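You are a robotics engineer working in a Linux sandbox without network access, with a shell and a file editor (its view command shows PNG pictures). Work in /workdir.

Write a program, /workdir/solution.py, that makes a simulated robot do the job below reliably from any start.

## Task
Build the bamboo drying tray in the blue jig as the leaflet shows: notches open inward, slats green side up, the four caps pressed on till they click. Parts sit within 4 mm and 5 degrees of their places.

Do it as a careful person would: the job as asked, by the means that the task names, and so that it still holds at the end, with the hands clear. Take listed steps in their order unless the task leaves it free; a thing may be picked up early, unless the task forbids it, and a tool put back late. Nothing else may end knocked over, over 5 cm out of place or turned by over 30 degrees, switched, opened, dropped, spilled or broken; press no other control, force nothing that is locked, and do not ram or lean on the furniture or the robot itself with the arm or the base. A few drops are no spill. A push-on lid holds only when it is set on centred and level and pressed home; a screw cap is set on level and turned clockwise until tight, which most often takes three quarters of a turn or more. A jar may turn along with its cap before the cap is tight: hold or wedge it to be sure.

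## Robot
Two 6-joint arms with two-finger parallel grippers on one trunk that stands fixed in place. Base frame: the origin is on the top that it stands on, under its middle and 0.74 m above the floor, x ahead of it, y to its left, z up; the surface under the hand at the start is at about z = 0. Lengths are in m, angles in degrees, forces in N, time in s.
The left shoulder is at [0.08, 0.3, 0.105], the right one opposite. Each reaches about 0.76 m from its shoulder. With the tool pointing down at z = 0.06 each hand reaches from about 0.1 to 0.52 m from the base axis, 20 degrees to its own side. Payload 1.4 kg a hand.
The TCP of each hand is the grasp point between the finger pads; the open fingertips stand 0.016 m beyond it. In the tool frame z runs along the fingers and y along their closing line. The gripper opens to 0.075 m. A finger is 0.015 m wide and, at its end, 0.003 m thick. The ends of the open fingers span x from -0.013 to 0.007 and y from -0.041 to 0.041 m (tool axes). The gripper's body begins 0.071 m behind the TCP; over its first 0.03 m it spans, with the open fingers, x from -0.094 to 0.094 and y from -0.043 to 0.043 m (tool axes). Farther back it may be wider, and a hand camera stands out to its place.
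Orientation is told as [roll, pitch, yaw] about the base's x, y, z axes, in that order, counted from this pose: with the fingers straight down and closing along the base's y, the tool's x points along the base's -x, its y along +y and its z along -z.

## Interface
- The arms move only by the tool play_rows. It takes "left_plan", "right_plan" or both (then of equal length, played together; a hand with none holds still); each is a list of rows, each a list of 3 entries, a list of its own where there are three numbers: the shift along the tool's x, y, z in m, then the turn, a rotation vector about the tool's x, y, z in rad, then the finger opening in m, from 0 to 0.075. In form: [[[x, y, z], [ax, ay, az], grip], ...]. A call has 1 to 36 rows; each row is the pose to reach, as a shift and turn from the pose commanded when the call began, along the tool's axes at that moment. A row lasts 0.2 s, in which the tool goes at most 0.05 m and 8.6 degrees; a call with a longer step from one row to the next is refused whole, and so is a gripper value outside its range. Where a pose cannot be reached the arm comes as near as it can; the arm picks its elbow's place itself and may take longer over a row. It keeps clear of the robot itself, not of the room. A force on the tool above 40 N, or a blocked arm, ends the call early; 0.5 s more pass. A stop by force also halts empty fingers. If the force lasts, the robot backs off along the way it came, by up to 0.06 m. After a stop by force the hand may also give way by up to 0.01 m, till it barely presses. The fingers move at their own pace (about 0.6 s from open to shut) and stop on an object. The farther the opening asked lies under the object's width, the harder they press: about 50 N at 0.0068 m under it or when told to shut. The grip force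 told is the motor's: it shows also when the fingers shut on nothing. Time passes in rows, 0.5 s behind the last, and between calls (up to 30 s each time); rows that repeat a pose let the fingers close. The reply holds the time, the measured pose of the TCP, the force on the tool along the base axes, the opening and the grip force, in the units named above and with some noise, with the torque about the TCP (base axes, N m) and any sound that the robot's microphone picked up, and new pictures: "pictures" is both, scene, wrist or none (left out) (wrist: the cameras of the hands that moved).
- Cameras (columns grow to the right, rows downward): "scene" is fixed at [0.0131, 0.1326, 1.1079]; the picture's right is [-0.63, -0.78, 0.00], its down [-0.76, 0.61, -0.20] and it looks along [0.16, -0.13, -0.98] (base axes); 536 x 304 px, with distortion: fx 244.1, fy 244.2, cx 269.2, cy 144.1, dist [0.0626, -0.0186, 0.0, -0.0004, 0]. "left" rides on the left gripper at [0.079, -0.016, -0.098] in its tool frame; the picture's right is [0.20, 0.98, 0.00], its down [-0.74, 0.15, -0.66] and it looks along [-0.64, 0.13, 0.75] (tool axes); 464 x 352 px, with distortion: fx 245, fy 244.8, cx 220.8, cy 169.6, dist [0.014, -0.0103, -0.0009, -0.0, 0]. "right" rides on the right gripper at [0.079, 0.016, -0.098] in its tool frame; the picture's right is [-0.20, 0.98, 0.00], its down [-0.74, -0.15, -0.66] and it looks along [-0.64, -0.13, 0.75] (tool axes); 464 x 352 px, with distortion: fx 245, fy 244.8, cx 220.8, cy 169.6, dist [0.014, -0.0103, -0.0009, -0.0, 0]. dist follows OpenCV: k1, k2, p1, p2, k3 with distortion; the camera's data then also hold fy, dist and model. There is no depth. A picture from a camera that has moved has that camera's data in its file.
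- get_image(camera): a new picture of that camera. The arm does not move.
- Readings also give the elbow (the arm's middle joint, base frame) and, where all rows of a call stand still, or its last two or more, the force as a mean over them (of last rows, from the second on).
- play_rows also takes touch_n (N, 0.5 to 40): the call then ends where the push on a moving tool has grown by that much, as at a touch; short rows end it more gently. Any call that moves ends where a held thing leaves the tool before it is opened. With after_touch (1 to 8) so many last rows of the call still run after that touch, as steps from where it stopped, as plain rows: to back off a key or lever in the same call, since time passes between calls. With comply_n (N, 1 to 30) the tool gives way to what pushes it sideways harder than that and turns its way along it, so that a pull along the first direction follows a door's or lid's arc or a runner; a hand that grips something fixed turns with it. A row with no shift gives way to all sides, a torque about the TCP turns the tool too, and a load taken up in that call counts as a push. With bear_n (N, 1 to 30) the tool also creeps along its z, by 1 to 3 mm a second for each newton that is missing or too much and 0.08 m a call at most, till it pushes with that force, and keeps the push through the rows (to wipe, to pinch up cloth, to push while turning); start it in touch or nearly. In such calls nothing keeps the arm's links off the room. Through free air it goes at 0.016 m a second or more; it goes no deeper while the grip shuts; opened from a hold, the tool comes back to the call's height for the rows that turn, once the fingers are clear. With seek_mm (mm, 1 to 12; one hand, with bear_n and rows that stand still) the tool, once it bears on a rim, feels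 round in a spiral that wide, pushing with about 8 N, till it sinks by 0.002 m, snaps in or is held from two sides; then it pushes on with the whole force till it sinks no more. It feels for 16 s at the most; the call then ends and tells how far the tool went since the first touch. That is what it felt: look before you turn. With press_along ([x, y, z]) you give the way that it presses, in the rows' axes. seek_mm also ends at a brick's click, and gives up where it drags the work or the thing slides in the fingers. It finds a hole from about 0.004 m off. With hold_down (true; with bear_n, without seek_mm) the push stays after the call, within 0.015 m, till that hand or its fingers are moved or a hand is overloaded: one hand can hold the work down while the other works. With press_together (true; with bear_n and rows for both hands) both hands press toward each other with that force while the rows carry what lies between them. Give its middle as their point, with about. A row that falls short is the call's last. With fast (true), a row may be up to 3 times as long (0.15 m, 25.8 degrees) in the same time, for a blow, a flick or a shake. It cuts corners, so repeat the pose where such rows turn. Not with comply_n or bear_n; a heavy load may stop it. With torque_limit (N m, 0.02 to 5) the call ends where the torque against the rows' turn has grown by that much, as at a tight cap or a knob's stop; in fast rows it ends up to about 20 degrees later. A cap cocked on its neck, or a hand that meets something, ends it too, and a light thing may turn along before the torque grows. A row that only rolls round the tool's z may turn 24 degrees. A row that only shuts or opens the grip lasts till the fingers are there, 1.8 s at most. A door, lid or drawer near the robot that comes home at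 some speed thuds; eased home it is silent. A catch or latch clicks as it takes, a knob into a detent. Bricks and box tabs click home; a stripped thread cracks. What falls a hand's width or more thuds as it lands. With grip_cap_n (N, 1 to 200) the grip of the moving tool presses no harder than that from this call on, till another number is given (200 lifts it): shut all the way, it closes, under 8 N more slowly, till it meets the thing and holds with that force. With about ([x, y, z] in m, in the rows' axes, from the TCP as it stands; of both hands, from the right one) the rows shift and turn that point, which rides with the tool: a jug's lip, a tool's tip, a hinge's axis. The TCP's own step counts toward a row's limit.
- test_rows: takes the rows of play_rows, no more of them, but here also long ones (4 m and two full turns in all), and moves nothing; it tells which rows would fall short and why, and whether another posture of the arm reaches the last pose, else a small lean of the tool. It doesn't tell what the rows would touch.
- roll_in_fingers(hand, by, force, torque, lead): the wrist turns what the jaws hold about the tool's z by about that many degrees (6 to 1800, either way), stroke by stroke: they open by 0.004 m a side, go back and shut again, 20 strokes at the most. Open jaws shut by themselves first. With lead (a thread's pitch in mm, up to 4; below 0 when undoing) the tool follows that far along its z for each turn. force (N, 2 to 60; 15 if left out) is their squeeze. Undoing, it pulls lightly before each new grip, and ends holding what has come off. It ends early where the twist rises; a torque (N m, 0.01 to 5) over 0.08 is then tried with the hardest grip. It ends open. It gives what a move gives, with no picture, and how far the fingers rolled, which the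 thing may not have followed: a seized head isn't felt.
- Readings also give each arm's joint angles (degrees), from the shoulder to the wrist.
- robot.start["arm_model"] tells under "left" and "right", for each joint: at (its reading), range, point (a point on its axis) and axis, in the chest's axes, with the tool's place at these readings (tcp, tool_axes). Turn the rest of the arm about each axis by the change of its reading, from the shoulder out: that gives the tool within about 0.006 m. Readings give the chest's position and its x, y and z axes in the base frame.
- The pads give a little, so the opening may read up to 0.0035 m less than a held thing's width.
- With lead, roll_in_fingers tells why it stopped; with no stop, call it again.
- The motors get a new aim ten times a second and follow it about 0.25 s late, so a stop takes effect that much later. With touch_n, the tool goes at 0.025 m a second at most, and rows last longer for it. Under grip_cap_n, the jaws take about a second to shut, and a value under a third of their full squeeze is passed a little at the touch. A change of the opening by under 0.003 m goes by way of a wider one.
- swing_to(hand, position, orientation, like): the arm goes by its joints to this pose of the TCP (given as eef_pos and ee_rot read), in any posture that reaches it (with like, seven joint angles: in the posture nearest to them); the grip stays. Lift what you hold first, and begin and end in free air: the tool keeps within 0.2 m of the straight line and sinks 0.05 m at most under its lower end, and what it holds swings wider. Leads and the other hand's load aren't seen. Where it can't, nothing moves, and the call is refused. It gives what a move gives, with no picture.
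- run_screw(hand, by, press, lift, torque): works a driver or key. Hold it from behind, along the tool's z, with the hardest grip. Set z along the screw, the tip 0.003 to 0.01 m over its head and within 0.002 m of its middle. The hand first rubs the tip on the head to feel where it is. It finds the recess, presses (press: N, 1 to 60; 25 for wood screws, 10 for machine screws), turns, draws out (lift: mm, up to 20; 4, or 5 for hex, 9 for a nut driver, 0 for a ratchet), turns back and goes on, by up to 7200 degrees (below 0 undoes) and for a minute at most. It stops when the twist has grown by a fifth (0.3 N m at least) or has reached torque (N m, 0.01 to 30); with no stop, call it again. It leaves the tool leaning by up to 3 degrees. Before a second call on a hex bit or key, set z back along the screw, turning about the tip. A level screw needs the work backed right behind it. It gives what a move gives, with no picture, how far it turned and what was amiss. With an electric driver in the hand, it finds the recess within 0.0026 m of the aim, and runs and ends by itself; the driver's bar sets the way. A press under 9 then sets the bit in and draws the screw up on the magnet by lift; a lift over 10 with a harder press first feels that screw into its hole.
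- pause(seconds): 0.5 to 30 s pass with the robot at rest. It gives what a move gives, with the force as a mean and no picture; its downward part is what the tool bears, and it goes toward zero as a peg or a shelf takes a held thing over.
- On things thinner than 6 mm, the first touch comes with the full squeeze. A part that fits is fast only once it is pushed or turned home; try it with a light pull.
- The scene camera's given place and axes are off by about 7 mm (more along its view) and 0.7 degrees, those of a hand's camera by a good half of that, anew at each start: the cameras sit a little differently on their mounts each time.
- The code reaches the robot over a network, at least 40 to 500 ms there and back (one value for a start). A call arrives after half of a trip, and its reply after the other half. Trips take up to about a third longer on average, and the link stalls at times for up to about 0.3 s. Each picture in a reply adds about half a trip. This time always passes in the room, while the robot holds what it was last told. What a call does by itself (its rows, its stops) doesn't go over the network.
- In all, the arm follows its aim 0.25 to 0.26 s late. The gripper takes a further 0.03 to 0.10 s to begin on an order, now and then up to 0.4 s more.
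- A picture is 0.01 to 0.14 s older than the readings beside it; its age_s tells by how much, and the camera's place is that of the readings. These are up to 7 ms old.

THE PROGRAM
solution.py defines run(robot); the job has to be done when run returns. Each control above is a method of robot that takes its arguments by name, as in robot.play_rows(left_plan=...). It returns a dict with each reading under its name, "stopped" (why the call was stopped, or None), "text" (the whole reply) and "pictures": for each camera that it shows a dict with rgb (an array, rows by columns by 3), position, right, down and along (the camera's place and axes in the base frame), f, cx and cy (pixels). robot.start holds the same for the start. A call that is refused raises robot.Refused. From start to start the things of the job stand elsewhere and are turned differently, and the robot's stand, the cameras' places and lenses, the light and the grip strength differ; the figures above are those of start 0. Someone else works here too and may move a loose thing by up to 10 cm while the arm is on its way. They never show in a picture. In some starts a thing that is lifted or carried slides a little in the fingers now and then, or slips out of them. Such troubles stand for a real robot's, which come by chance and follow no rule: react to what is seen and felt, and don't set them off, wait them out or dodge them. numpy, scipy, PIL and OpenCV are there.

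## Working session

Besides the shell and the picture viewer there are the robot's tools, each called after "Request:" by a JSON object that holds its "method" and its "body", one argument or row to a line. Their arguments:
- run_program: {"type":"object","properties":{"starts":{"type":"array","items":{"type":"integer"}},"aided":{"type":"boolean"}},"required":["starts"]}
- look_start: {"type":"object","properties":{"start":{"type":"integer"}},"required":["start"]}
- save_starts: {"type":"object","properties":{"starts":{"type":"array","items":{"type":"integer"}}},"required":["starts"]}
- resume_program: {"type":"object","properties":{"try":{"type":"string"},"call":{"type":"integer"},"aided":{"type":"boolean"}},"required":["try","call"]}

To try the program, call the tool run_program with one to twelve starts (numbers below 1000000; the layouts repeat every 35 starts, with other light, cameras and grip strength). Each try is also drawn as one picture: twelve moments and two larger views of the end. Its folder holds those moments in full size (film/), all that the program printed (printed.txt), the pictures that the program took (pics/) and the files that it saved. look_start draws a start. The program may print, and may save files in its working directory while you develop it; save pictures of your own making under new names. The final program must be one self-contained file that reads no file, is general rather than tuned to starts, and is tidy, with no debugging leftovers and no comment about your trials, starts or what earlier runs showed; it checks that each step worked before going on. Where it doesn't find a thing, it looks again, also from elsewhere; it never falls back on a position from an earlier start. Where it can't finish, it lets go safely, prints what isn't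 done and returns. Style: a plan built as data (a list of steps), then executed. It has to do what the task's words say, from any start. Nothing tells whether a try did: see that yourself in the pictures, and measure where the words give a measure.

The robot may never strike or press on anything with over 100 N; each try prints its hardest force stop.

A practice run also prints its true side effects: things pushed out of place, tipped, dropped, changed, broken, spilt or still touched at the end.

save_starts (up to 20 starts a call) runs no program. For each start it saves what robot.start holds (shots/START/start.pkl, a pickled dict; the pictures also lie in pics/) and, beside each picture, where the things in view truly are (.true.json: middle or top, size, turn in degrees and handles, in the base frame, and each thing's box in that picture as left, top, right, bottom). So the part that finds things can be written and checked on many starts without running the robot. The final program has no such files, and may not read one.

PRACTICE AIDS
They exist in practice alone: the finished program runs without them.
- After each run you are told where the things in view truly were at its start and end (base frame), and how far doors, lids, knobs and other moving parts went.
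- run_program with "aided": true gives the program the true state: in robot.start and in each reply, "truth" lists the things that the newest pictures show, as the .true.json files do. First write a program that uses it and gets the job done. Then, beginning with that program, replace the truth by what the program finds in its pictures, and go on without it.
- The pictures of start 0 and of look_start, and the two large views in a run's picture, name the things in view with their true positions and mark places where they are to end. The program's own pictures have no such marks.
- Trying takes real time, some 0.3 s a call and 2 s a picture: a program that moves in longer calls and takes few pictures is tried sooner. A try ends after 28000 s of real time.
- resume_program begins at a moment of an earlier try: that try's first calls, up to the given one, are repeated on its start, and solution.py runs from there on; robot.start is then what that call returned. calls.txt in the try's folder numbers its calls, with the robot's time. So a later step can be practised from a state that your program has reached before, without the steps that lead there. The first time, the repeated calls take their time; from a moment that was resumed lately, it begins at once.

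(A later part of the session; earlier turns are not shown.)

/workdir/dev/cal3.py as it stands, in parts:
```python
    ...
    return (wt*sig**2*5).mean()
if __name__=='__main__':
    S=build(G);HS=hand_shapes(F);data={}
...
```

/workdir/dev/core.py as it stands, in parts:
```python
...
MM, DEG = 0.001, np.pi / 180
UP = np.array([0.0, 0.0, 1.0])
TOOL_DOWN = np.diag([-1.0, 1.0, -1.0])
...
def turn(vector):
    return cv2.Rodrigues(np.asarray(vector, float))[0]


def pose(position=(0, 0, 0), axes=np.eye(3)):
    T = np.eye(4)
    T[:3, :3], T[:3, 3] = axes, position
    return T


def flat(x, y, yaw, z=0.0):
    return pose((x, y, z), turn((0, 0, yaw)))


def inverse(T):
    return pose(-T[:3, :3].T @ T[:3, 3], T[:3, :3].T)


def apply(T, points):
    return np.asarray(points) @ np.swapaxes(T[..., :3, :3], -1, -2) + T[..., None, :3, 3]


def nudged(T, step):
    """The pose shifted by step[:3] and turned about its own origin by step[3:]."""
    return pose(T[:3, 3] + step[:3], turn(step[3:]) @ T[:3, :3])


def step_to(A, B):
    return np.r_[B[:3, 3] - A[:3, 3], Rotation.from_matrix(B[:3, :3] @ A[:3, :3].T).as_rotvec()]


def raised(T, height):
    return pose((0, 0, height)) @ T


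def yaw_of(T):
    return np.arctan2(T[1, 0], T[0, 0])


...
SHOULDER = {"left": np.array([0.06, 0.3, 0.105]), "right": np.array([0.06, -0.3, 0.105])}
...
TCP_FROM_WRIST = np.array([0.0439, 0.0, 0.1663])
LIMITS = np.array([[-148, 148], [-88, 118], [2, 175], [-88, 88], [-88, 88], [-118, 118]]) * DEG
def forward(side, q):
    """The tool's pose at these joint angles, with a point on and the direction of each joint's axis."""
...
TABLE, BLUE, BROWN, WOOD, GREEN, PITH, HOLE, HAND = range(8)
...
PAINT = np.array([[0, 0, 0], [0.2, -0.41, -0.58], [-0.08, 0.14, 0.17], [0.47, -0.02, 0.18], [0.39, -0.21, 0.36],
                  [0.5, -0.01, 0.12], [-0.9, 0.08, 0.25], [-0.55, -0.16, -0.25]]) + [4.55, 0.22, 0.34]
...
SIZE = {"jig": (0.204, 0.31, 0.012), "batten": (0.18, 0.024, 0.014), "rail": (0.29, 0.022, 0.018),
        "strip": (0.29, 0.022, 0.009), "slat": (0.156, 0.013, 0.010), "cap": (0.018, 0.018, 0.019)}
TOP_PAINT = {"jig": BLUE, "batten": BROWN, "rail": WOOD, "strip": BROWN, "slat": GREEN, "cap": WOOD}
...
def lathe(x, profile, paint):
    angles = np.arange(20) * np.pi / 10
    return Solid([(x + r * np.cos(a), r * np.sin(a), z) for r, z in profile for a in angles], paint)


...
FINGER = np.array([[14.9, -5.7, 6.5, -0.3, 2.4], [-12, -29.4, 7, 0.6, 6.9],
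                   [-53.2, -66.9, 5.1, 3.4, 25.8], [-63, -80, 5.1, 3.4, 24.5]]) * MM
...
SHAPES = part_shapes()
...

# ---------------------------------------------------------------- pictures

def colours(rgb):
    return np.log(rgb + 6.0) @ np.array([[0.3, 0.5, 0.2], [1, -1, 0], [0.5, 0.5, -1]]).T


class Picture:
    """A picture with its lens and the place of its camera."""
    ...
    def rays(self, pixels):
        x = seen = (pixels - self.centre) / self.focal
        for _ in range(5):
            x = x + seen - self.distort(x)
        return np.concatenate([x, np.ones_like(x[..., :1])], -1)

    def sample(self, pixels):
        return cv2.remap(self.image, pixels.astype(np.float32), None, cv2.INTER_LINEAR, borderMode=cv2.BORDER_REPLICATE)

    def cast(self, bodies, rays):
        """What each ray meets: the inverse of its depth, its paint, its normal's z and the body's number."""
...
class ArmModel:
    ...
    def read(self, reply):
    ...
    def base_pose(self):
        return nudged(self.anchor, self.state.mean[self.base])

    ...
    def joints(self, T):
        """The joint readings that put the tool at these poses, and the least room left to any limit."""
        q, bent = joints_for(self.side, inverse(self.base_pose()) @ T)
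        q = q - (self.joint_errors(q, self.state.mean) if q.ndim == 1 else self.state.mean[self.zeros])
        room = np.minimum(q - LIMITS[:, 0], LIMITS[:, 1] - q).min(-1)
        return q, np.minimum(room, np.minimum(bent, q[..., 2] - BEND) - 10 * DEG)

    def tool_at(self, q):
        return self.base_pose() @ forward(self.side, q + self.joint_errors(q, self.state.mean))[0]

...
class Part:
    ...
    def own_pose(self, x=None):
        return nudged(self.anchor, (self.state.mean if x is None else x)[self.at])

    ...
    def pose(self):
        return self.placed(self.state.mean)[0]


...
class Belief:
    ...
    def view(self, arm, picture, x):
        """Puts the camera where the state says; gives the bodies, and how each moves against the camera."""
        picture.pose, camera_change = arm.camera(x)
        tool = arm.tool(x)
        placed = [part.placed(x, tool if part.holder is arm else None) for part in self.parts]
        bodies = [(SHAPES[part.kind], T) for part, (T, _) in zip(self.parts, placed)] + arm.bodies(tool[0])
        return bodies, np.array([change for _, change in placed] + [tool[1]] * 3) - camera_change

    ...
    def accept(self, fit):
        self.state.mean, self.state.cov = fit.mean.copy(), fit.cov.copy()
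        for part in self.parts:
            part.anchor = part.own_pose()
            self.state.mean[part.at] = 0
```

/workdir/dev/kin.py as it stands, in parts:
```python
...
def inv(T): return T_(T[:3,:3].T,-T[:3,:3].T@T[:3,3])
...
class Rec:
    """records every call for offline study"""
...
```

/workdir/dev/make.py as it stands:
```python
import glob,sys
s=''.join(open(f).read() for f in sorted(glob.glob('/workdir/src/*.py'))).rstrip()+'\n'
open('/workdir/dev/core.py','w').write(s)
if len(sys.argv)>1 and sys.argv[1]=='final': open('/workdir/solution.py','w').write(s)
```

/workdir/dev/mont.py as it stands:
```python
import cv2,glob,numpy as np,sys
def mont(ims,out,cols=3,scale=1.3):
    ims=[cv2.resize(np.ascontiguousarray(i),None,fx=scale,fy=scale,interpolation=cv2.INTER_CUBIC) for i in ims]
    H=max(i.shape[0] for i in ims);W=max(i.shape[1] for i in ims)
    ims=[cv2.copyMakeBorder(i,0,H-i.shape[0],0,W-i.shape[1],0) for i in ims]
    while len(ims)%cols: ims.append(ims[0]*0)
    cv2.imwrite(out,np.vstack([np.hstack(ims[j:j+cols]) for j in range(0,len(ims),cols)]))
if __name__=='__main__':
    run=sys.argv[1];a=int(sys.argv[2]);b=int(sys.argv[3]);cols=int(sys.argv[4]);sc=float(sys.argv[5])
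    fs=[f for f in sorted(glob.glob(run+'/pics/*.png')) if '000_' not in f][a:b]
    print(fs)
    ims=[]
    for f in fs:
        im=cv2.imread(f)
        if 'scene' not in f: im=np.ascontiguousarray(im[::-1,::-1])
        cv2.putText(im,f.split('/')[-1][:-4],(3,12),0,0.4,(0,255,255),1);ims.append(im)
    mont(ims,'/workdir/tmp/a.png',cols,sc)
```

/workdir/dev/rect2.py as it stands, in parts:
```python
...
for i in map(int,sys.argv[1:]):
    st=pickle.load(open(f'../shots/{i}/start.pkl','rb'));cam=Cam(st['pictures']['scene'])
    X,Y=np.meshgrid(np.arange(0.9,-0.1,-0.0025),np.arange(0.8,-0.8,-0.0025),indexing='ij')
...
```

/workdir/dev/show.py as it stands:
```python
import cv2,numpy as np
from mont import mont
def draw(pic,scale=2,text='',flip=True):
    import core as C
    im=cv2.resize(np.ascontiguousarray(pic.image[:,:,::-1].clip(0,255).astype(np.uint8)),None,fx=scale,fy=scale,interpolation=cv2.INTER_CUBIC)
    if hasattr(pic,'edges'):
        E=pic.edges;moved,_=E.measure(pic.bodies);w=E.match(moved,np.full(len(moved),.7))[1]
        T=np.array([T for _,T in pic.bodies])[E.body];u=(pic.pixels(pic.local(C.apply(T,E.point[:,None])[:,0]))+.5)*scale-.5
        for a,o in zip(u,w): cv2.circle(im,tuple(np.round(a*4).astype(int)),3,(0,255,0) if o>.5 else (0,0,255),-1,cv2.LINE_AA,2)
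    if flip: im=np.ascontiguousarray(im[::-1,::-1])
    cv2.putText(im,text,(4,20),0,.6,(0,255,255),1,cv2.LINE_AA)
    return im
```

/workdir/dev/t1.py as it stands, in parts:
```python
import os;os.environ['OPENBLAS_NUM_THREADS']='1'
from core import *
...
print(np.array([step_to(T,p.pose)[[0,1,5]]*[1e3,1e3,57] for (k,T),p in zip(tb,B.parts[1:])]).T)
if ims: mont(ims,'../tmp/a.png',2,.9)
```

View /workdir/tmp/a.png

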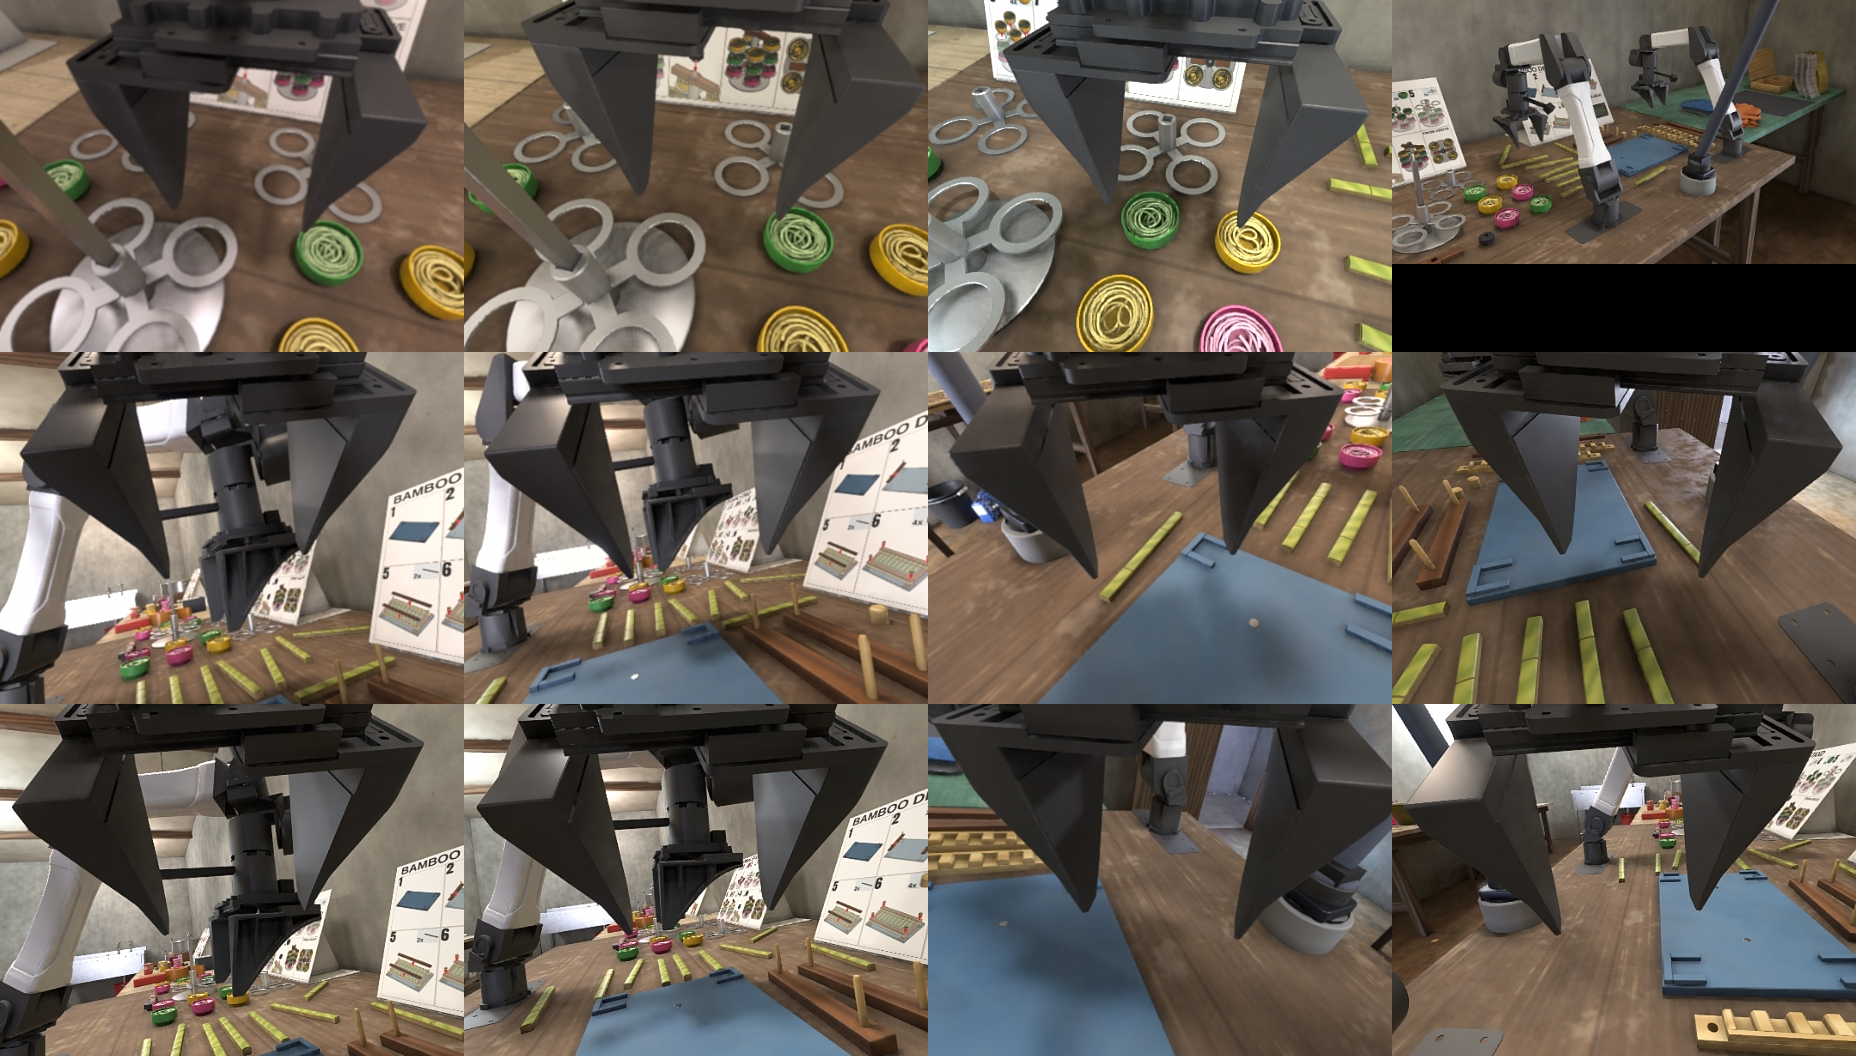

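```bash
cd /workdir/src; cat > e_chart.py <<'E'
# ---------------------------------------------------------------- the table seen from above

CELL = 2 * MM
CORNER, CELLS = np.array([-0.46, -0.64]), (480, 720)
GRID = np.dstack([*(np.indices(CELLS) * CELL + CORNER[:, None, None]), np.full(CELLS, 0.011)])


def cells_of(points):
    index = np.rint((points[..., :2] - CORNER) / CELL).astype(int)
    return index[..., 0].clip(0, CELLS[0] - 1), index[..., 1].clip(0, CELLS[1] - 1)


def cover(image, points, value):
    """Fills the outline of these points, as seen from above."""
    corners = np.rint((points[:, :2] - CORNER)[:, ::-1] / CELL * 16).astype(np.int32)
    cv2.fillConvexPoly(image, cv2.convexHull(corners), value, shift=4)


def grown(image, by):
    return cv2.dilate(image, cv2.getStructuringElement(cv2.MORPH_ELLIPSE, (2 * round(by / CELL) + 1,) * 2))


def box_corners(kind, extra=0.0):
    length, width, height = SIZE[kind]
    return np.array(list(product((-length / 2 - extra, length / 2 + extra),
                                 (-width / 2 - extra, width / 2 + extra), (0, height))))


def sharpness(picture, clear, cameras, points):
    """Pixels per millimetre with which a camera at these poses sees table points; zero where it does not."""
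    local = (points - cameras[..., None, :3, 3]) @ cameras[..., :3, :3]
    pixels = picture.pixels(local)
    u, v = np.moveaxis(np.clip(pixels, 0, picture.size - 1).astype(int), -1, 0)
    seen = (local[..., 2] > 0.02) & (pixels > 2).all(-1) & (pixels < picture.size - 3).all(-1) & clear[v, u]
    return seen * picture.focal[0] * MM * cameras[..., None, 2, 3] / (local ** 2).sum(-1), pixels


def past_fingers(picture, bodies):
    """The pixels of a hand's picture that show the room rather than the hand."""
    pixels = np.mgrid[0:picture.size[1]:4, 0:picture.size[0]:4][::-1].reshape(2, -1).T + 1.5
    hand = (picture.cast(bodies, picture.rays(pixels))[3] >= 0) | (pixels[:, 1] > picture.centre[1] + 95)
    hand = cv2.dilate(hand.reshape(-(-picture.size[1] // 4), -1).astype(np.uint8), np.ones((3, 3)))
    return cv2.resize(hand, picture.size, interpolation=cv2.INTER_NEAREST) == 0


def past_arms(picture, arms):
    """The pixels of the scene picture that the arms do not hide."""
    hidden = np.zeros(picture.size[::-1], np.uint8)
    for arm in arms:
        tool, points, _ = forward(arm.side, arm.q)
        chain = np.vstack([points[0] * [1, 1, 0], points[1:5], apply(tool, [[-0.03, 0, -0.06], [0.07, 0, -0.1]])])
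        spots = picture.local(apply(arm.base_pose(), np.linspace(chain[:-1], chain[1:], 12).reshape(-1, 3)))
        for pixel, depth in zip(picture.pixels(spots), spots[:, 2]):
            cv2.circle(hidden, pixel.astype(int), int(0.075 * picture.focal[0] / max(depth, 0.1)), 1, -1)
    return hidden == 0


class Chart:
    """The table's colours cell by cell, each from the picture that shows it best."""

    def __init__(self):
        self.colour, self.sharp = np.zeros((*CELLS, 3), np.float32), np.zeros(CELLS, np.float32)

    def add(self, picture, clear):
        sharp, pixels = sharpness(picture, clear, picture.pose, GRID.reshape(-1, 3))
        sharp = sharp.reshape(CELLS)
        colour = colours(picture.sample(pixels.reshape(*CELLS, 2))) - PAINT[TABLE] - picture.tint
        near = (sharp > 0.15) & (np.abs(GRID[..., :2]) < [0.3, 0.45]).all(-1)
        for width in (0.25, 0.12):
            table = near & (np.abs(colour[..., 1:]).max(-1) < width)
            if table.sum() > 500:
                colour -= np.median(colour[table], 0)
        table = ((sharp > 0) & (np.abs(colour[..., 1:]).max(-1) < 0.09)).astype(np.float32)
        light, share = (cv2.blur(a, (41, 41)) for a in (table * colour[..., 0], table))
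        colour[..., 0] -= light / (share + 0.02)
        better = sharp > np.maximum(self.sharp, 0.1)
        self.colour[better], self.sharp[better] = colour[better], sharp[better]

    def likeness(self, paint):
        """From 0 to 1: how much more a cell looks like this paint than like the table or any other."""
        scale = np.array([0.3, 0.045, 0.08])
        paints = (TABLE, BLUE, BROWN, WOOD, GREEN)
        off = {p: (((self.colour - (PAINT[p] - PAINT[TABLE])) / scale) ** 2).sum(-1) for p in paints}
        like = {p: (1 + off[p] / 3) ** -3 for p in paints}
        return (like[paint] / (sum(like.values()) + 0.002) * (self.sharp > 0)).astype(np.float32)

    def bare(self):
        return (self.sharp > 0) & (np.abs(self.colour[..., 1:]) < [0.11, 0.16]).all(-1)

    def foreign(self):
        """Cells with something pale on them that is no part of the job, and may be tall."""
        light, red, yellow = np.moveaxis(self.colour, -1, 0)
        pale = (self.sharp > 0) & (light > 0.35) & (yellow < -0.12) & (red > -0.28)
        return cv2.blur(pale.astype(np.float32), (9, 9)) > 0.4

    def find(self, kind, known=()):
        """Places that look like a part of this kind, the likeliest first."""
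        like, unseen = self.likeness(TOP_PAINT[kind]), (self.sharp == 0).astype(np.float32)
        for part in known:
            cover(like, apply(part.pose, box_corners(part.kind, 3 * MM)), 0.0)
        length, width = (round(size / CELL) for size in SIZE[kind][:2])
        best, yaws = np.zeros(CELLS, np.float32), np.zeros(CELLS)
        step = {"cap": 180, "rail": 2, "strip": 2}.get(kind, 3)
        side = int(np.hypot(*CELLS))
        for yaw in range(0, 180, step):
            M = cv2.getRotationMatrix2D((CELLS[1] / 2, CELLS[0] / 2), -yaw, 1)
            M[:, 2] += (side - CELLS[1]) / 2, (side - CELLS[0]) / 2
            score = fill_score(*(cv2.warpAffine(a, M, (side, side)) for a in (like, like + 0.45 * unseen)), length, width)
            score = cv2.warpAffine(score, M, CELLS[::-1], flags=cv2.INTER_LINEAR | cv2.WARP_INVERSE_MAP)
            yaws[score > best] = yaw * DEG
            best = np.maximum(best, score)
        found = []
        while len(found) < 14 and best.max() > 0.25:
            cell = np.unravel_index(best.argmax(), CELLS)
            found.append((float(best[cell]), flat(*GRID[cell][:2], yaws[cell])))
            cover(best, apply(found[-1][1], box_corners(kind) * [1.6, 2, 1]), 0.0)
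        return found


def fill_score(like, hopeful, length, width):
    """How well a bar along the rows is filled in all its thirds, and not its surroundings."""
    def around(image, rows, columns, axis, distance):
        mean = cv2.blur(image, (max(columns, 1) | 1, max(rows, 1) | 1))
        return np.roll(mean, distance, axis), mean, np.roll(mean, -distance, axis)

    thirds = around(hopeful, length // 3 - 1, width - 2, 0, length // 3)
    left, _, right = around(like, length, 3, 1, width // 2 + 4)
    front, _, back = around(like, 5, width - 2, 0, length // 2 + 5)
    inside = np.minimum(np.minimum.reduce(thirds) * 0.5 + sum(thirds) / 6, 2 * cv2.blur(like, (width | 1, length | 1)))
    return inside - 0.4 * (left + right) - 0.35 * (front + back)


E
cat > f_room.py <<'E'
# ---------------------------------------------------------------- room for the hands

POLE = np.array([-0.02, 0.0, 0.0])


def finger_points():
    """Points on a finger's lower surface, y from its jaw outward."""
    points = []
    for z in np.array([14.9, 12, 9, 5, 0, -6, -12]) * MM:
        x0, x1, inner, outer = (np.interp(-z, -FINGER[:, 0], FINGER[:, k]) for k in range(1, 5))
        points += [(x, y, z) for x in np.linspace(x0, x1, int((x1 - x0) / (4 * MM)) + 2) for y in (inner + MM, outer)]
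    return np.array(points)


def body_points():
    """Points on the rest of the hand: the fingers' roots, the palm, the camera and the wrist."""
    roots = [(x, s * (0.015 + np.interp(-z, -FINGER[:, 0], FINGER[:, 4])), z) for z in (-0.025, -0.04, -0.055)
             for x in np.linspace(np.interp(-z, -FINGER[:, 0], FINGER[:, 1]), 0.006, 6) for s in (-1, 0, 1)]
    palm = product(np.linspace(-0.094, 0.006, 8), np.linspace(-0.043, 0.043, 7), [-0.066])
    camera = product((0.068, 0.09), (-0.03, -0.015, 0, 0.015, 0.03), (-0.09, -0.11))
    wrist = product((-0.08, -0.044, -0.01), (-0.035, 0, 0.035), (-0.13, -0.2))
    return np.array([*roots, *palm, *camera, (0.01, 0, -0.11), (0.025, 0, -0.11), (0.045, 0, -0.11), *wrist])


FINGER_POINTS, BODY_POINTS = finger_points(), body_points()


def jaw_points(opening):
    return np.vstack([(FINGER_POINTS + [0, opening / 2, 0]) * [1, s, 1] for s in (1, -1)])


def underside(kind):
    length, width, _ = SIZE[kind]
    return np.array(list(product(np.linspace(-length / 2, length / 2, int(length / 0.008) + 2), (-width / 2, width / 2), [0])))


class Room:
    """Heights of all that is known to stand on the table, but for one part."""

    def __init__(self, belief, foreign, without=None):
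        height = np.zeros(CELLS, np.float32)
        solids = [apply(part.pose, solid.corners) for part in belief.parts if part is not without and not part.holder
                  for solid in SHAPES[part.kind].solids]
        for corners in sorted(solids, key=lambda c: c[:, 2].max()):
            cover(height, corners, float(corners[:, 2].max()))
        base = belief.arms["right"].base_pose()
        for centre, radius, top in ((SHOULDER["left"], 0.05, 0.16), (SHOULDER["right"], 0.05, 0.16), (POLE, 0.055, 0.9)):
            cover(height, apply(base, lathe(0, [(radius, 0), (radius, 0.1)], HAND).corners + centre), top)
        self.pole = apply(base, [POLE])[0, :2]
        self.height, self.wide, self.foreign = height, grown(height, 8 * MM), grown(foreign.astype(np.uint8), 0.015)

    def gap(self, tools, points, wide=False):
        """The least height of these points of the tool over what lies under them."""
        world = apply(tools, points)
        return (world[..., 2] - (self.wide if wide else self.height)[cells_of(world)]).min(-1)

    def risk(self, tools):
        """How much of the hand hangs low over foreign things."""
        world = apply(tools, np.vstack([BODY_POINTS[::3], [[0, 0, 0.015]] * 10]))
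        return (self.foreign[cells_of(world)] * np.clip(1.3 - world[..., 2] / 0.15, 0, 1)).mean(-1)

    def clear_of_pole(self, arm, tools):
        foot = apply(arm.base_pose(), [SHOULDER[arm.side]])[0, :2]
        reach = apply(tools, [-TCP_FROM_WRIST])[..., 0, :2] - foot
        share = np.clip(reach @ (self.pole - foot) / (reach ** 2).sum(-1), 0, 1)
        return np.linalg.norm(foot + share[..., None] * reach - self.pole, axis=-1) > 0.09


E
cat > g_hand.py <<'E'
# ---------------------------------------------------------------- moving an arm

OPEN = 0.075
TRAVEL_HEIGHT = 0.088
PARKED = np.array([0, -25, 105, 75, 0, 0]) * DEG
# Shaking the joints by about their friction's dead band lets them come to rest on their aim.
SHAKE = np.array([0.5, 0.8, -0.5, 0.8, 0.8, 0.8]) * DEG


class Trouble(Exception):
    """A step went wrong in a way that another attempt may mend."""


class Hand:
    def __init__(self, robot, belief, side):
        self.robot, self.belief, self.side, self.arm = robot, belief, side, belief.arms[side]
        self.aim, self.grip, self.reply, self.parked = self.arm.q, OPEN, robot.start, False

    @property
    def tool(self):
        return self.arm.tool()[0]

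    @property
    def load(self):
        return next((part for part in self.belief.parts if part.holder is self.arm), None)

    def play(self, path, picture=False, **options):
        """Sends joint aims, one a row, with rows put in between where a step is long."""
        aims = [self.aim]
        for q in path:
            step = step_to(forward(self.side, aims[-1])[0], forward(self.side, q)[0])
            count = max(np.linalg.norm(step[:3]) / 0.035, np.linalg.norm(step[3:]) / (7 * DEG), np.abs(q - aims[-1]).max() / (7 * DEG))
            aims += list(np.linspace(aims[-1], q, int(count) + 2)[1:])
        sounds, self.parked = "", False
        for first in range(1, len(aims), 36):
            origin, last = inverse(forward(self.side, self.aim)[0]), first + 36 >= len(aims)
            steps = [step_to(np.eye(4), origin @ forward(self.side, q)[0]) for q in aims[first:first + 36]]
            rows = [[step[:3].tolist(), step[3:].tolist(), float(self.grip)] for step in steps]
            extra = {"pictures": "wrist"} if picture and last else {}
            self.reply = self.robot.play_rows(**{self.side + "_plan": rows}, **extra, **options)
            self.arm.read(self.reply)
            self.aim = self.arm.q if self.reply["stopped"] else aims[first:first + 36][-1]
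            if self.reply["stopped"]:
                return False
        return True

    def set_grip(self, opening, **options):
        self.grip = float(np.clip(opening, 0, OPEN))
        self.play([self.aim] * 4, **options)

    def within_reach(self, T):
        """Joint angles for this pose, or for the nearest one that is drawn in toward the shoulder."""
        inward = (apply(self.arm.base_pose(), [SHOULDER[self.side]])[0] - T[:3, 3]) * [1, 1, 0]
        tries = np.tile(T, (25, 1, 1))
        tries[:, :3, 3] += np.arange(25)[:, None] * 0.005 * inward / np.linalg.norm(inward)
        room = self.arm.joints(tries)[1]
        q = self.arm.joints(tries[np.argmax(room >= min(room.max() - DEG, DEG))])[0]
        return np.clip(q, LIMITS[:, 0] + DEG / 2, LIMITS[:, 1] - DEG / 2)

    def line(self, A, B, pace=0.012):
        step = step_to(A, B)
        count = int(max(np.linalg.norm(step[:3]), 0.15 * np.linalg.norm(step[3:])) / pace) + 1
        return [self.within_reach(nudged(A, step * (i + 1) / count)) for i in range(count)]

    def aloft(self, T):
        """The pose raised till the fingers and their load pass over all parts."""
        points = np.vstack([jaw_points(self.grip), BODY_POINTS])
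        if self.load:
            points = np.vstack([points, apply(self.load.own_pose(), box_corners(self.load.kind))])
        return raised(T, max(0, TRAVEL_HEIGHT - apply(T, points)[:, 2].min()))

    def arc(self, A, B):
        """A path round the arm's foot along which a level load stays level."""
        foot = apply(self.arm.base_pose(), [SHOULDER[self.side]])[0] * [1, 1, 0]

        def polar(T):
            x, y, z = T[:3, 3] - foot
            heading = np.arctan2(y, x) + np.angle(-(T[0, 0] + 1j * T[1, 0]) / (x + 1j * y))
            return np.array([np.arctan2(y, x), np.hypot(x, y), z, heading]), turn(-heading * UP) @ T[:3, :3]

        (a, axes_a), (b, axes_b) = polar(A), polar(B)
        tilt = step_to(pose(axes=axes_a), pose(axes=axes_b))[3:]
        count = int(np.abs(np.r_[(b - a) * [12, 35, 35, 9], tilt * 9]).max()) + 1
        path = []
        for share in np.arange(1, count + 1) / count:
            swing, radius, z, heading = a + share * (b - a)
            position = foot + [radius * np.cos(swing), radius * np.sin(swing), z]
            path.append(self.within_reach(self.aloft(pose(position, turn(heading * UP) @ turn(share * tilt) @ axes_a))))
        return path

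    def travel(self, T, picture=False):
        """Up, across and down to this pose; it ends at rest."""
        here = self.arm.tool_at(self.aim)
        up = self.line(here, self.aloft(here))
        start, end = self.arm.tool_at(up[-1]), self.arm.tool_at(self.within_reach(self.aloft(T)))
        across, down = self.arc(start, end), self.line(end, T)
        self.go(up + up[-1:] + across + across[-1:] + down + down[-1:] * 2, picture)

    def glide(self, T, picture=False):
        path = self.line(self.arm.tool_at(self.aim), T, 0.008)
        self.go(path + path[-1:] * 2, picture)

    def go(self, path, picture=False):
        if not self.play(path, picture):
            raise Trouble(f"the {self.side} arm was stopped: {self.reply['stopped']}")

    def settle(self, T, picture=False):
        """Goes to a pose nearby and shakes the joints to rest on it."""
        path = self.line(self.arm.tool_at(self.aim), T, 0.008)
        self.go(path + [path[-1] + SHAKE * (-1) ** i * (1 - i / 16) for i in range(16)] + path[-1:], picture)
        self.aim = self.arm.q

    def park(self):
        if not self.parked:
            self.travel(self.arm.tool_at(PARKED))
            self.parked = True


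E
cat > h_job.py <<'E'
# ---------------------------------------------------------------- looking

COUNT = {"strip": 2, "batten": 2, "rail": 2, "slat": 9, "cap": 4}
HALF_TURN = flat(0, 0, np.pi)


def tilted(tilt):
    """Tool axes with the camera looking along +x and the fingers leaning that way."""
    return pose(axes=turn((0, -tilt, 0)) @ TOOL_DOWN)


class Eyes:
    """Finds the jig and the parts, and keeps their poses up to date."""

    def __init__(self, robot):
        self.robot = robot
        self.belief = Belief(robot.start, flat(-0.3, 0.1, 0))
        self.hands = {side: Hand(robot, self.belief, side) for side in SHOULDER}
        self.lenses, self.clear, self.chart = {}, {}, Chart()
        self.foreign = np.zeros(CELLS, bool)

    def room(self, without=None):
        return Room(self.belief, self.foreign, without)

    def use(self, side):
        for other in self.hands.values():
            if other.side != side:
                other.park()
        return self.hands[side]

    def picture(self, hand):
        pictures = hand.reply.get("pictures") or {}
        if hand.side not in pictures:
            pictures = self.robot.get_image(camera=hand.side)["pictures"]
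        return Picture(pictures[hand.side])

    def calibrate(self):
        """Learns from the fingers how each camera sits, and draws the arms back."""
        for side, hand in self.hands.items():
            picture = self.lenses[side] = self.picture(hand)
            self.belief.accept(self.belief.fit(hand.arm, picture, fingers=True))
            hand.grip = 0.0
            inward = hand.aim + [-np.sign(SHOULDER[side][1]) * 8 * DEG, -4 * DEG, 0, 0, 0, 0]
            hand.go([inward, PARKED, PARKED])
            hand.parked = True
            self.clear[side] = past_fingers(picture, self.belief.view(hand.arm, picture, self.belief.state.mean)[0][-3:])

    def scene_chart(self):
        picture, chart = Picture(self.robot.get_image(camera="scene")["pictures"]["scene"]), Chart()
        picture.pose = self.belief.arms["right"].base_pose() @ picture.pose
        chart.add(picture, past_arms(picture, self.belief.arms.values()))
        return chart

    def viewpoints(self, points):
        """All safe poses to look from, with how sharply each shows these points."""
        room, views, sharp = self.room(), [], []
        for side, hand in self.hands.items():
            foot = hand.arm.base_pose() @ pose(SHOULDER[side] * [1, 1, 0])
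            tools = np.array([foot @ flat(0, 0, swing * DEG) @ flat(radius, 0, roll * DEG, z) @ tilted(tilt * DEG)
                              for swing, radius, roll, (tilt, z) in
                              product(range(-96, 97, 12), (0.2, 0.28, 0.36, 0.44, 0.52), range(-90, 91, 45),
                                      ((0, 0.125), (15, 0.17), (25, 0.13), (28, 0.22)))])
            tools = tools[(hand.arm.joints(tools)[1] > 2 * DEG) & room.clear_of_pole(hand.arm, tools)
                          & (room.gap(tools, BODY_POINTS, True) > 0.03) & (room.risk(tools) < 0.002)]
            camera = inverse(hand.tool) @ hand.arm.camera(self.belief.state.mean)[0]
            views += [(side, T) for T in tools]
            sharp.append(sharpness(self.lenses[side], self.clear[side], tools @ camera, points)[0])
        return views, np.vstack(sharp)

    def shoot(self, side, T):
        hand = self.use(side)
        hand.grip = 0.0
        hand.travel(T, picture=True)
        return hand, self.picture(hand)

    def find_jig(self):
        """Sets the frame on the jig, roughly from the scene camera and then exactly from each hand."""
        found = self.scene_chart().find("jig")
        if not found:
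            raise Trouble("the jig is not to be seen")
        for arm in self.belief.arms.values():
            arm.anchor = inverse(squared(found[0][1])) @ arm.anchor
        self.chart = self.scene_chart()
        self.foreign = self.chart.foreign()
        rim = SHAPES["jig"].samples[::40, :3]
        shots = []
        for side in self.hands:
            views, sharp = self.viewpoints(rim)
            worth = np.minimum(sharp, 0.5).sum(1) * [s == side for s, _ in views]
            good = 0
            for _ in range(7):
                T = views[worth.argmax()][1]
                worth *= [1 - 0.7 * np.exp(-np.linalg.norm(step_to(T, V) * [12, 12, 12, 1.5, 1.5, 1.5]) ** 2) for _, V in views]
                hand, picture = self.shoot(side, T)
                fit = self.belief.fit(hand.arm, picture)
                log("jig view", side, round(fit.overall, 2))
                if fit.overall > 0.55:
                    self.belief.accept(fit)
                    shots.append((hand, hand.reply, picture))
                    good += 1
                if good == 3:
                    break
            else:
                raise Trouble(f"the {side} camera does not find the jig")
        return shots

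    def survey(self):
        """Looks over the whole table, sharply enough to tell every part."""
        points = GRID[::12, ::12].reshape(-1, 3)
        base = apply(inverse(self.belief.arms["right"].base_pose()), points)
        reach = np.min([np.linalg.norm((base - foot)[:, :2], axis=1) for foot in SHOULDER.values()], 0)
        points = points[(reach < 0.76) & (base[:, 0] > -0.03) & (np.abs(points[:, 1]) < 0.5) & ~self.foreign[cells_of(points)]]
        views, sharp = self.viewpoints(points)
        sharp, seen, chosen = np.clip(sharp - 0.2, 0, 0.3), np.zeros(len(points)), []
        while len(chosen) < 18:
            gain = np.maximum(sharp - seen, 0).sum(1)
            if gain.max() < 0.004 * 0.3 * len(points):
                break
            chosen.append(views[gain.argmax()])
            seen = np.maximum(seen, sharp[gain.argmax()])
        shots = []
        for side, T in sorted(chosen, key=lambda v: (v[0] == "left", self.hands[v[0]].arm.joints(v[1])[0][0])):
            hand, picture = self.shoot(side, T)
            fit = self.belief.fit(hand.arm, picture)
            if fit.overall > 0.5:
                self.belief.accept(fit)
            shots.append((hand, hand.reply, picture))
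        return shots


def squared(T):
    """The jig looks the same both ways round; take the way that faces ahead."""
    return T if T[0, 0] > 0 else T @ HALF_TURN


def log(*words):
    print(*words)


def run(robot):
    eyes = Eyes(robot)
    eyes.calibrate()
    eyes.shots = eyes.find_jig()
    eyes.shots += eyes.survey()
    return eyes
E
cd ../dev; cat > wrap.py <<'E'
import os;os.environ['OPENBLAS_NUM_THREADS']='1'
import sys; sys.path.insert(0,'/workdir/dev')
import kin,core,shutil
def run(robot):
    shutil.copy('/workdir/dev/core.py','core_used.py')
    core.run(kin.Rec(robot))
E
cp wrap.py ../solution.py; python3 make.py; cat > t2.py <<'E'
import os;os.environ['OPENBLAS_NUM_THREADS']='1'
from core import *
import pickle,time
from show import *
class R: pass
def cimg(ch):
    c=ch.colour+PAINT[0];rgb=np.exp(c@np.linalg.inv(np.array([[0.3,0.5,0.2],[1,-1,0],[0.5,0.5,-1]]).T))-6
    im=(rgb.clip(0,255)*(ch.sharp>0)[...,None]).astype(np.uint8)[:,:,::-1].copy();im[ch.foreign()]//=np.array([1,2,1],np.uint8);return im
def mark(im,kind,T,col):
    p=apply(T,box_corners(kind,.002))[[0,2,6,4]];cv2.polylines(im,[np.rint((p[:,:2]-CORNER)[:,::-1]/CELL).astype(np.int32)],True,col)
if __name__=='__main__':
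  ims=[]
  for i in range(35):
    st=pickle.load(open(f'../shots/{i}/start.pkl','rb'));r=R();r.start=st;r.get_image=lambda camera:st
    e=Eyes(r);t=time.time();ch=e.scene_chart();f=ch.find('jig');T=flat(.3,-.1,0)@squared(f[0][1])
    print(i,[round(s,2) for s,_ in f][:3],T[:2,3].round(3),round(yaw_of(T)/DEG),round(time.time()-t,1),end=' | ')
    if i in(0,3,4,20,25,34): im=cimg(ch);mark(im,'jig',f[0][1],(0,255,255));ims.append(im[::-1,::-1])
  mont(ims,'../tmp/a.png',3,.85)
E
python3 t2.py
```

```text
0 [0.97, 0.36, 0.33] [ 0.234 -0.106] 0 3.9 | 1 [0.98, 0.32, 0.29] [ 0.336 -0.02 ] 0 4.2 | 2 [0.97, 0.4, 0.38] [ 0.318 -0.01 ] 0 4.3 | 3 [0.98] [ 0.35  -0.298] 0 4.3 | 4 [0.67] [ 0.286 -0.078] 3 4.2 | 5 [0.98, 0.4, 0.31] [ 0.294 -0.046] 0 4.1 | 6 [0.97, 0.37, 0.36] [ 0.35  -0.014] 0 4.8 | 7 [0.95, 0.26, 0.25] [ 0.338 -0.118] 0 4.3 | 8 [0.99, 0.26] [ 0.328 -0.198] 0 3.9 | 9 [0.97] [ 0.266 -0.056] 0 3.8 | 10 [0.98] [ 0.34  -0.206] 0 3.8 | 11 [0.98] [ 0.344 -0.286] 0 3.5 | 12 [0.99, 0.38, 0.35] [0.338 0.002] 0 3.9 | 13 [0.98, 0.43, 0.42] [ 0.338 -0.002] 0 3.9 | 14 [0.98, 0.39] [ 0.336 -0.106] 0 4.2 | 15 [0.99, 0.36] [0.336 0.006] 0 4.0 | 16 [0.98] [ 0.314 -0.084] 0 3.9 | 17 [0.97, 0.44, 0.38] [ 0.292 -0.172] 0 3.8 | 18 [0.96, 0.28] [ 0.35 -0.02] 0 3.6 | 19 [0.82, 0.3, 0.28] [ 0.312 -0.13 ] 0 3.6 | 20 [0.44] [ 0.346 -0.188] 0 3.8 | 21 [0.98, 0.39, 0.36] [ 0.328 -0.006] 0 3.8 | 22 [0.98, 0.41, 0.41] [ 0.33  -0.012] 0 3.5 | 23 [0.98, 0.39, 0.31] [ 0.274 -0.046] 0 3.8 | 24 [0.83, 0.32, 0.3] [ 0.326 -0.098] 0 3.5 | 25 [0.73, 0.33, 0.3] [ 0.332 -0.098] 0 3.6 | 26 [0.98] [ 0.28  -0.036] 0 3.9 | 27 [0.98, 0.36, 0.31] [ 0.332 -0.   ] 0 3.9 | 28 [0.99, 0.37, 0.33] [ 0.338 -0.012] 0 3.9 | 29 [0.98, 0.43] [ 0.34  -0.004] 0 4.3 | 30 [0.98] [ 0.312 -0.046] 0 4.0 | 31 [0.98] [ 0.324 -0.216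] 0 4.0 | 32 [0.97, 0.28, 0.27] [ 0.322 -0.112] 0 3.5 | 33 [0.98, 0.39, 0.37] [ 0.326 -0.016] 0 3.5 | 34 [0.8, 0.31, 0.27] [ 0.328 -0.088] 0 3.9 | 
```

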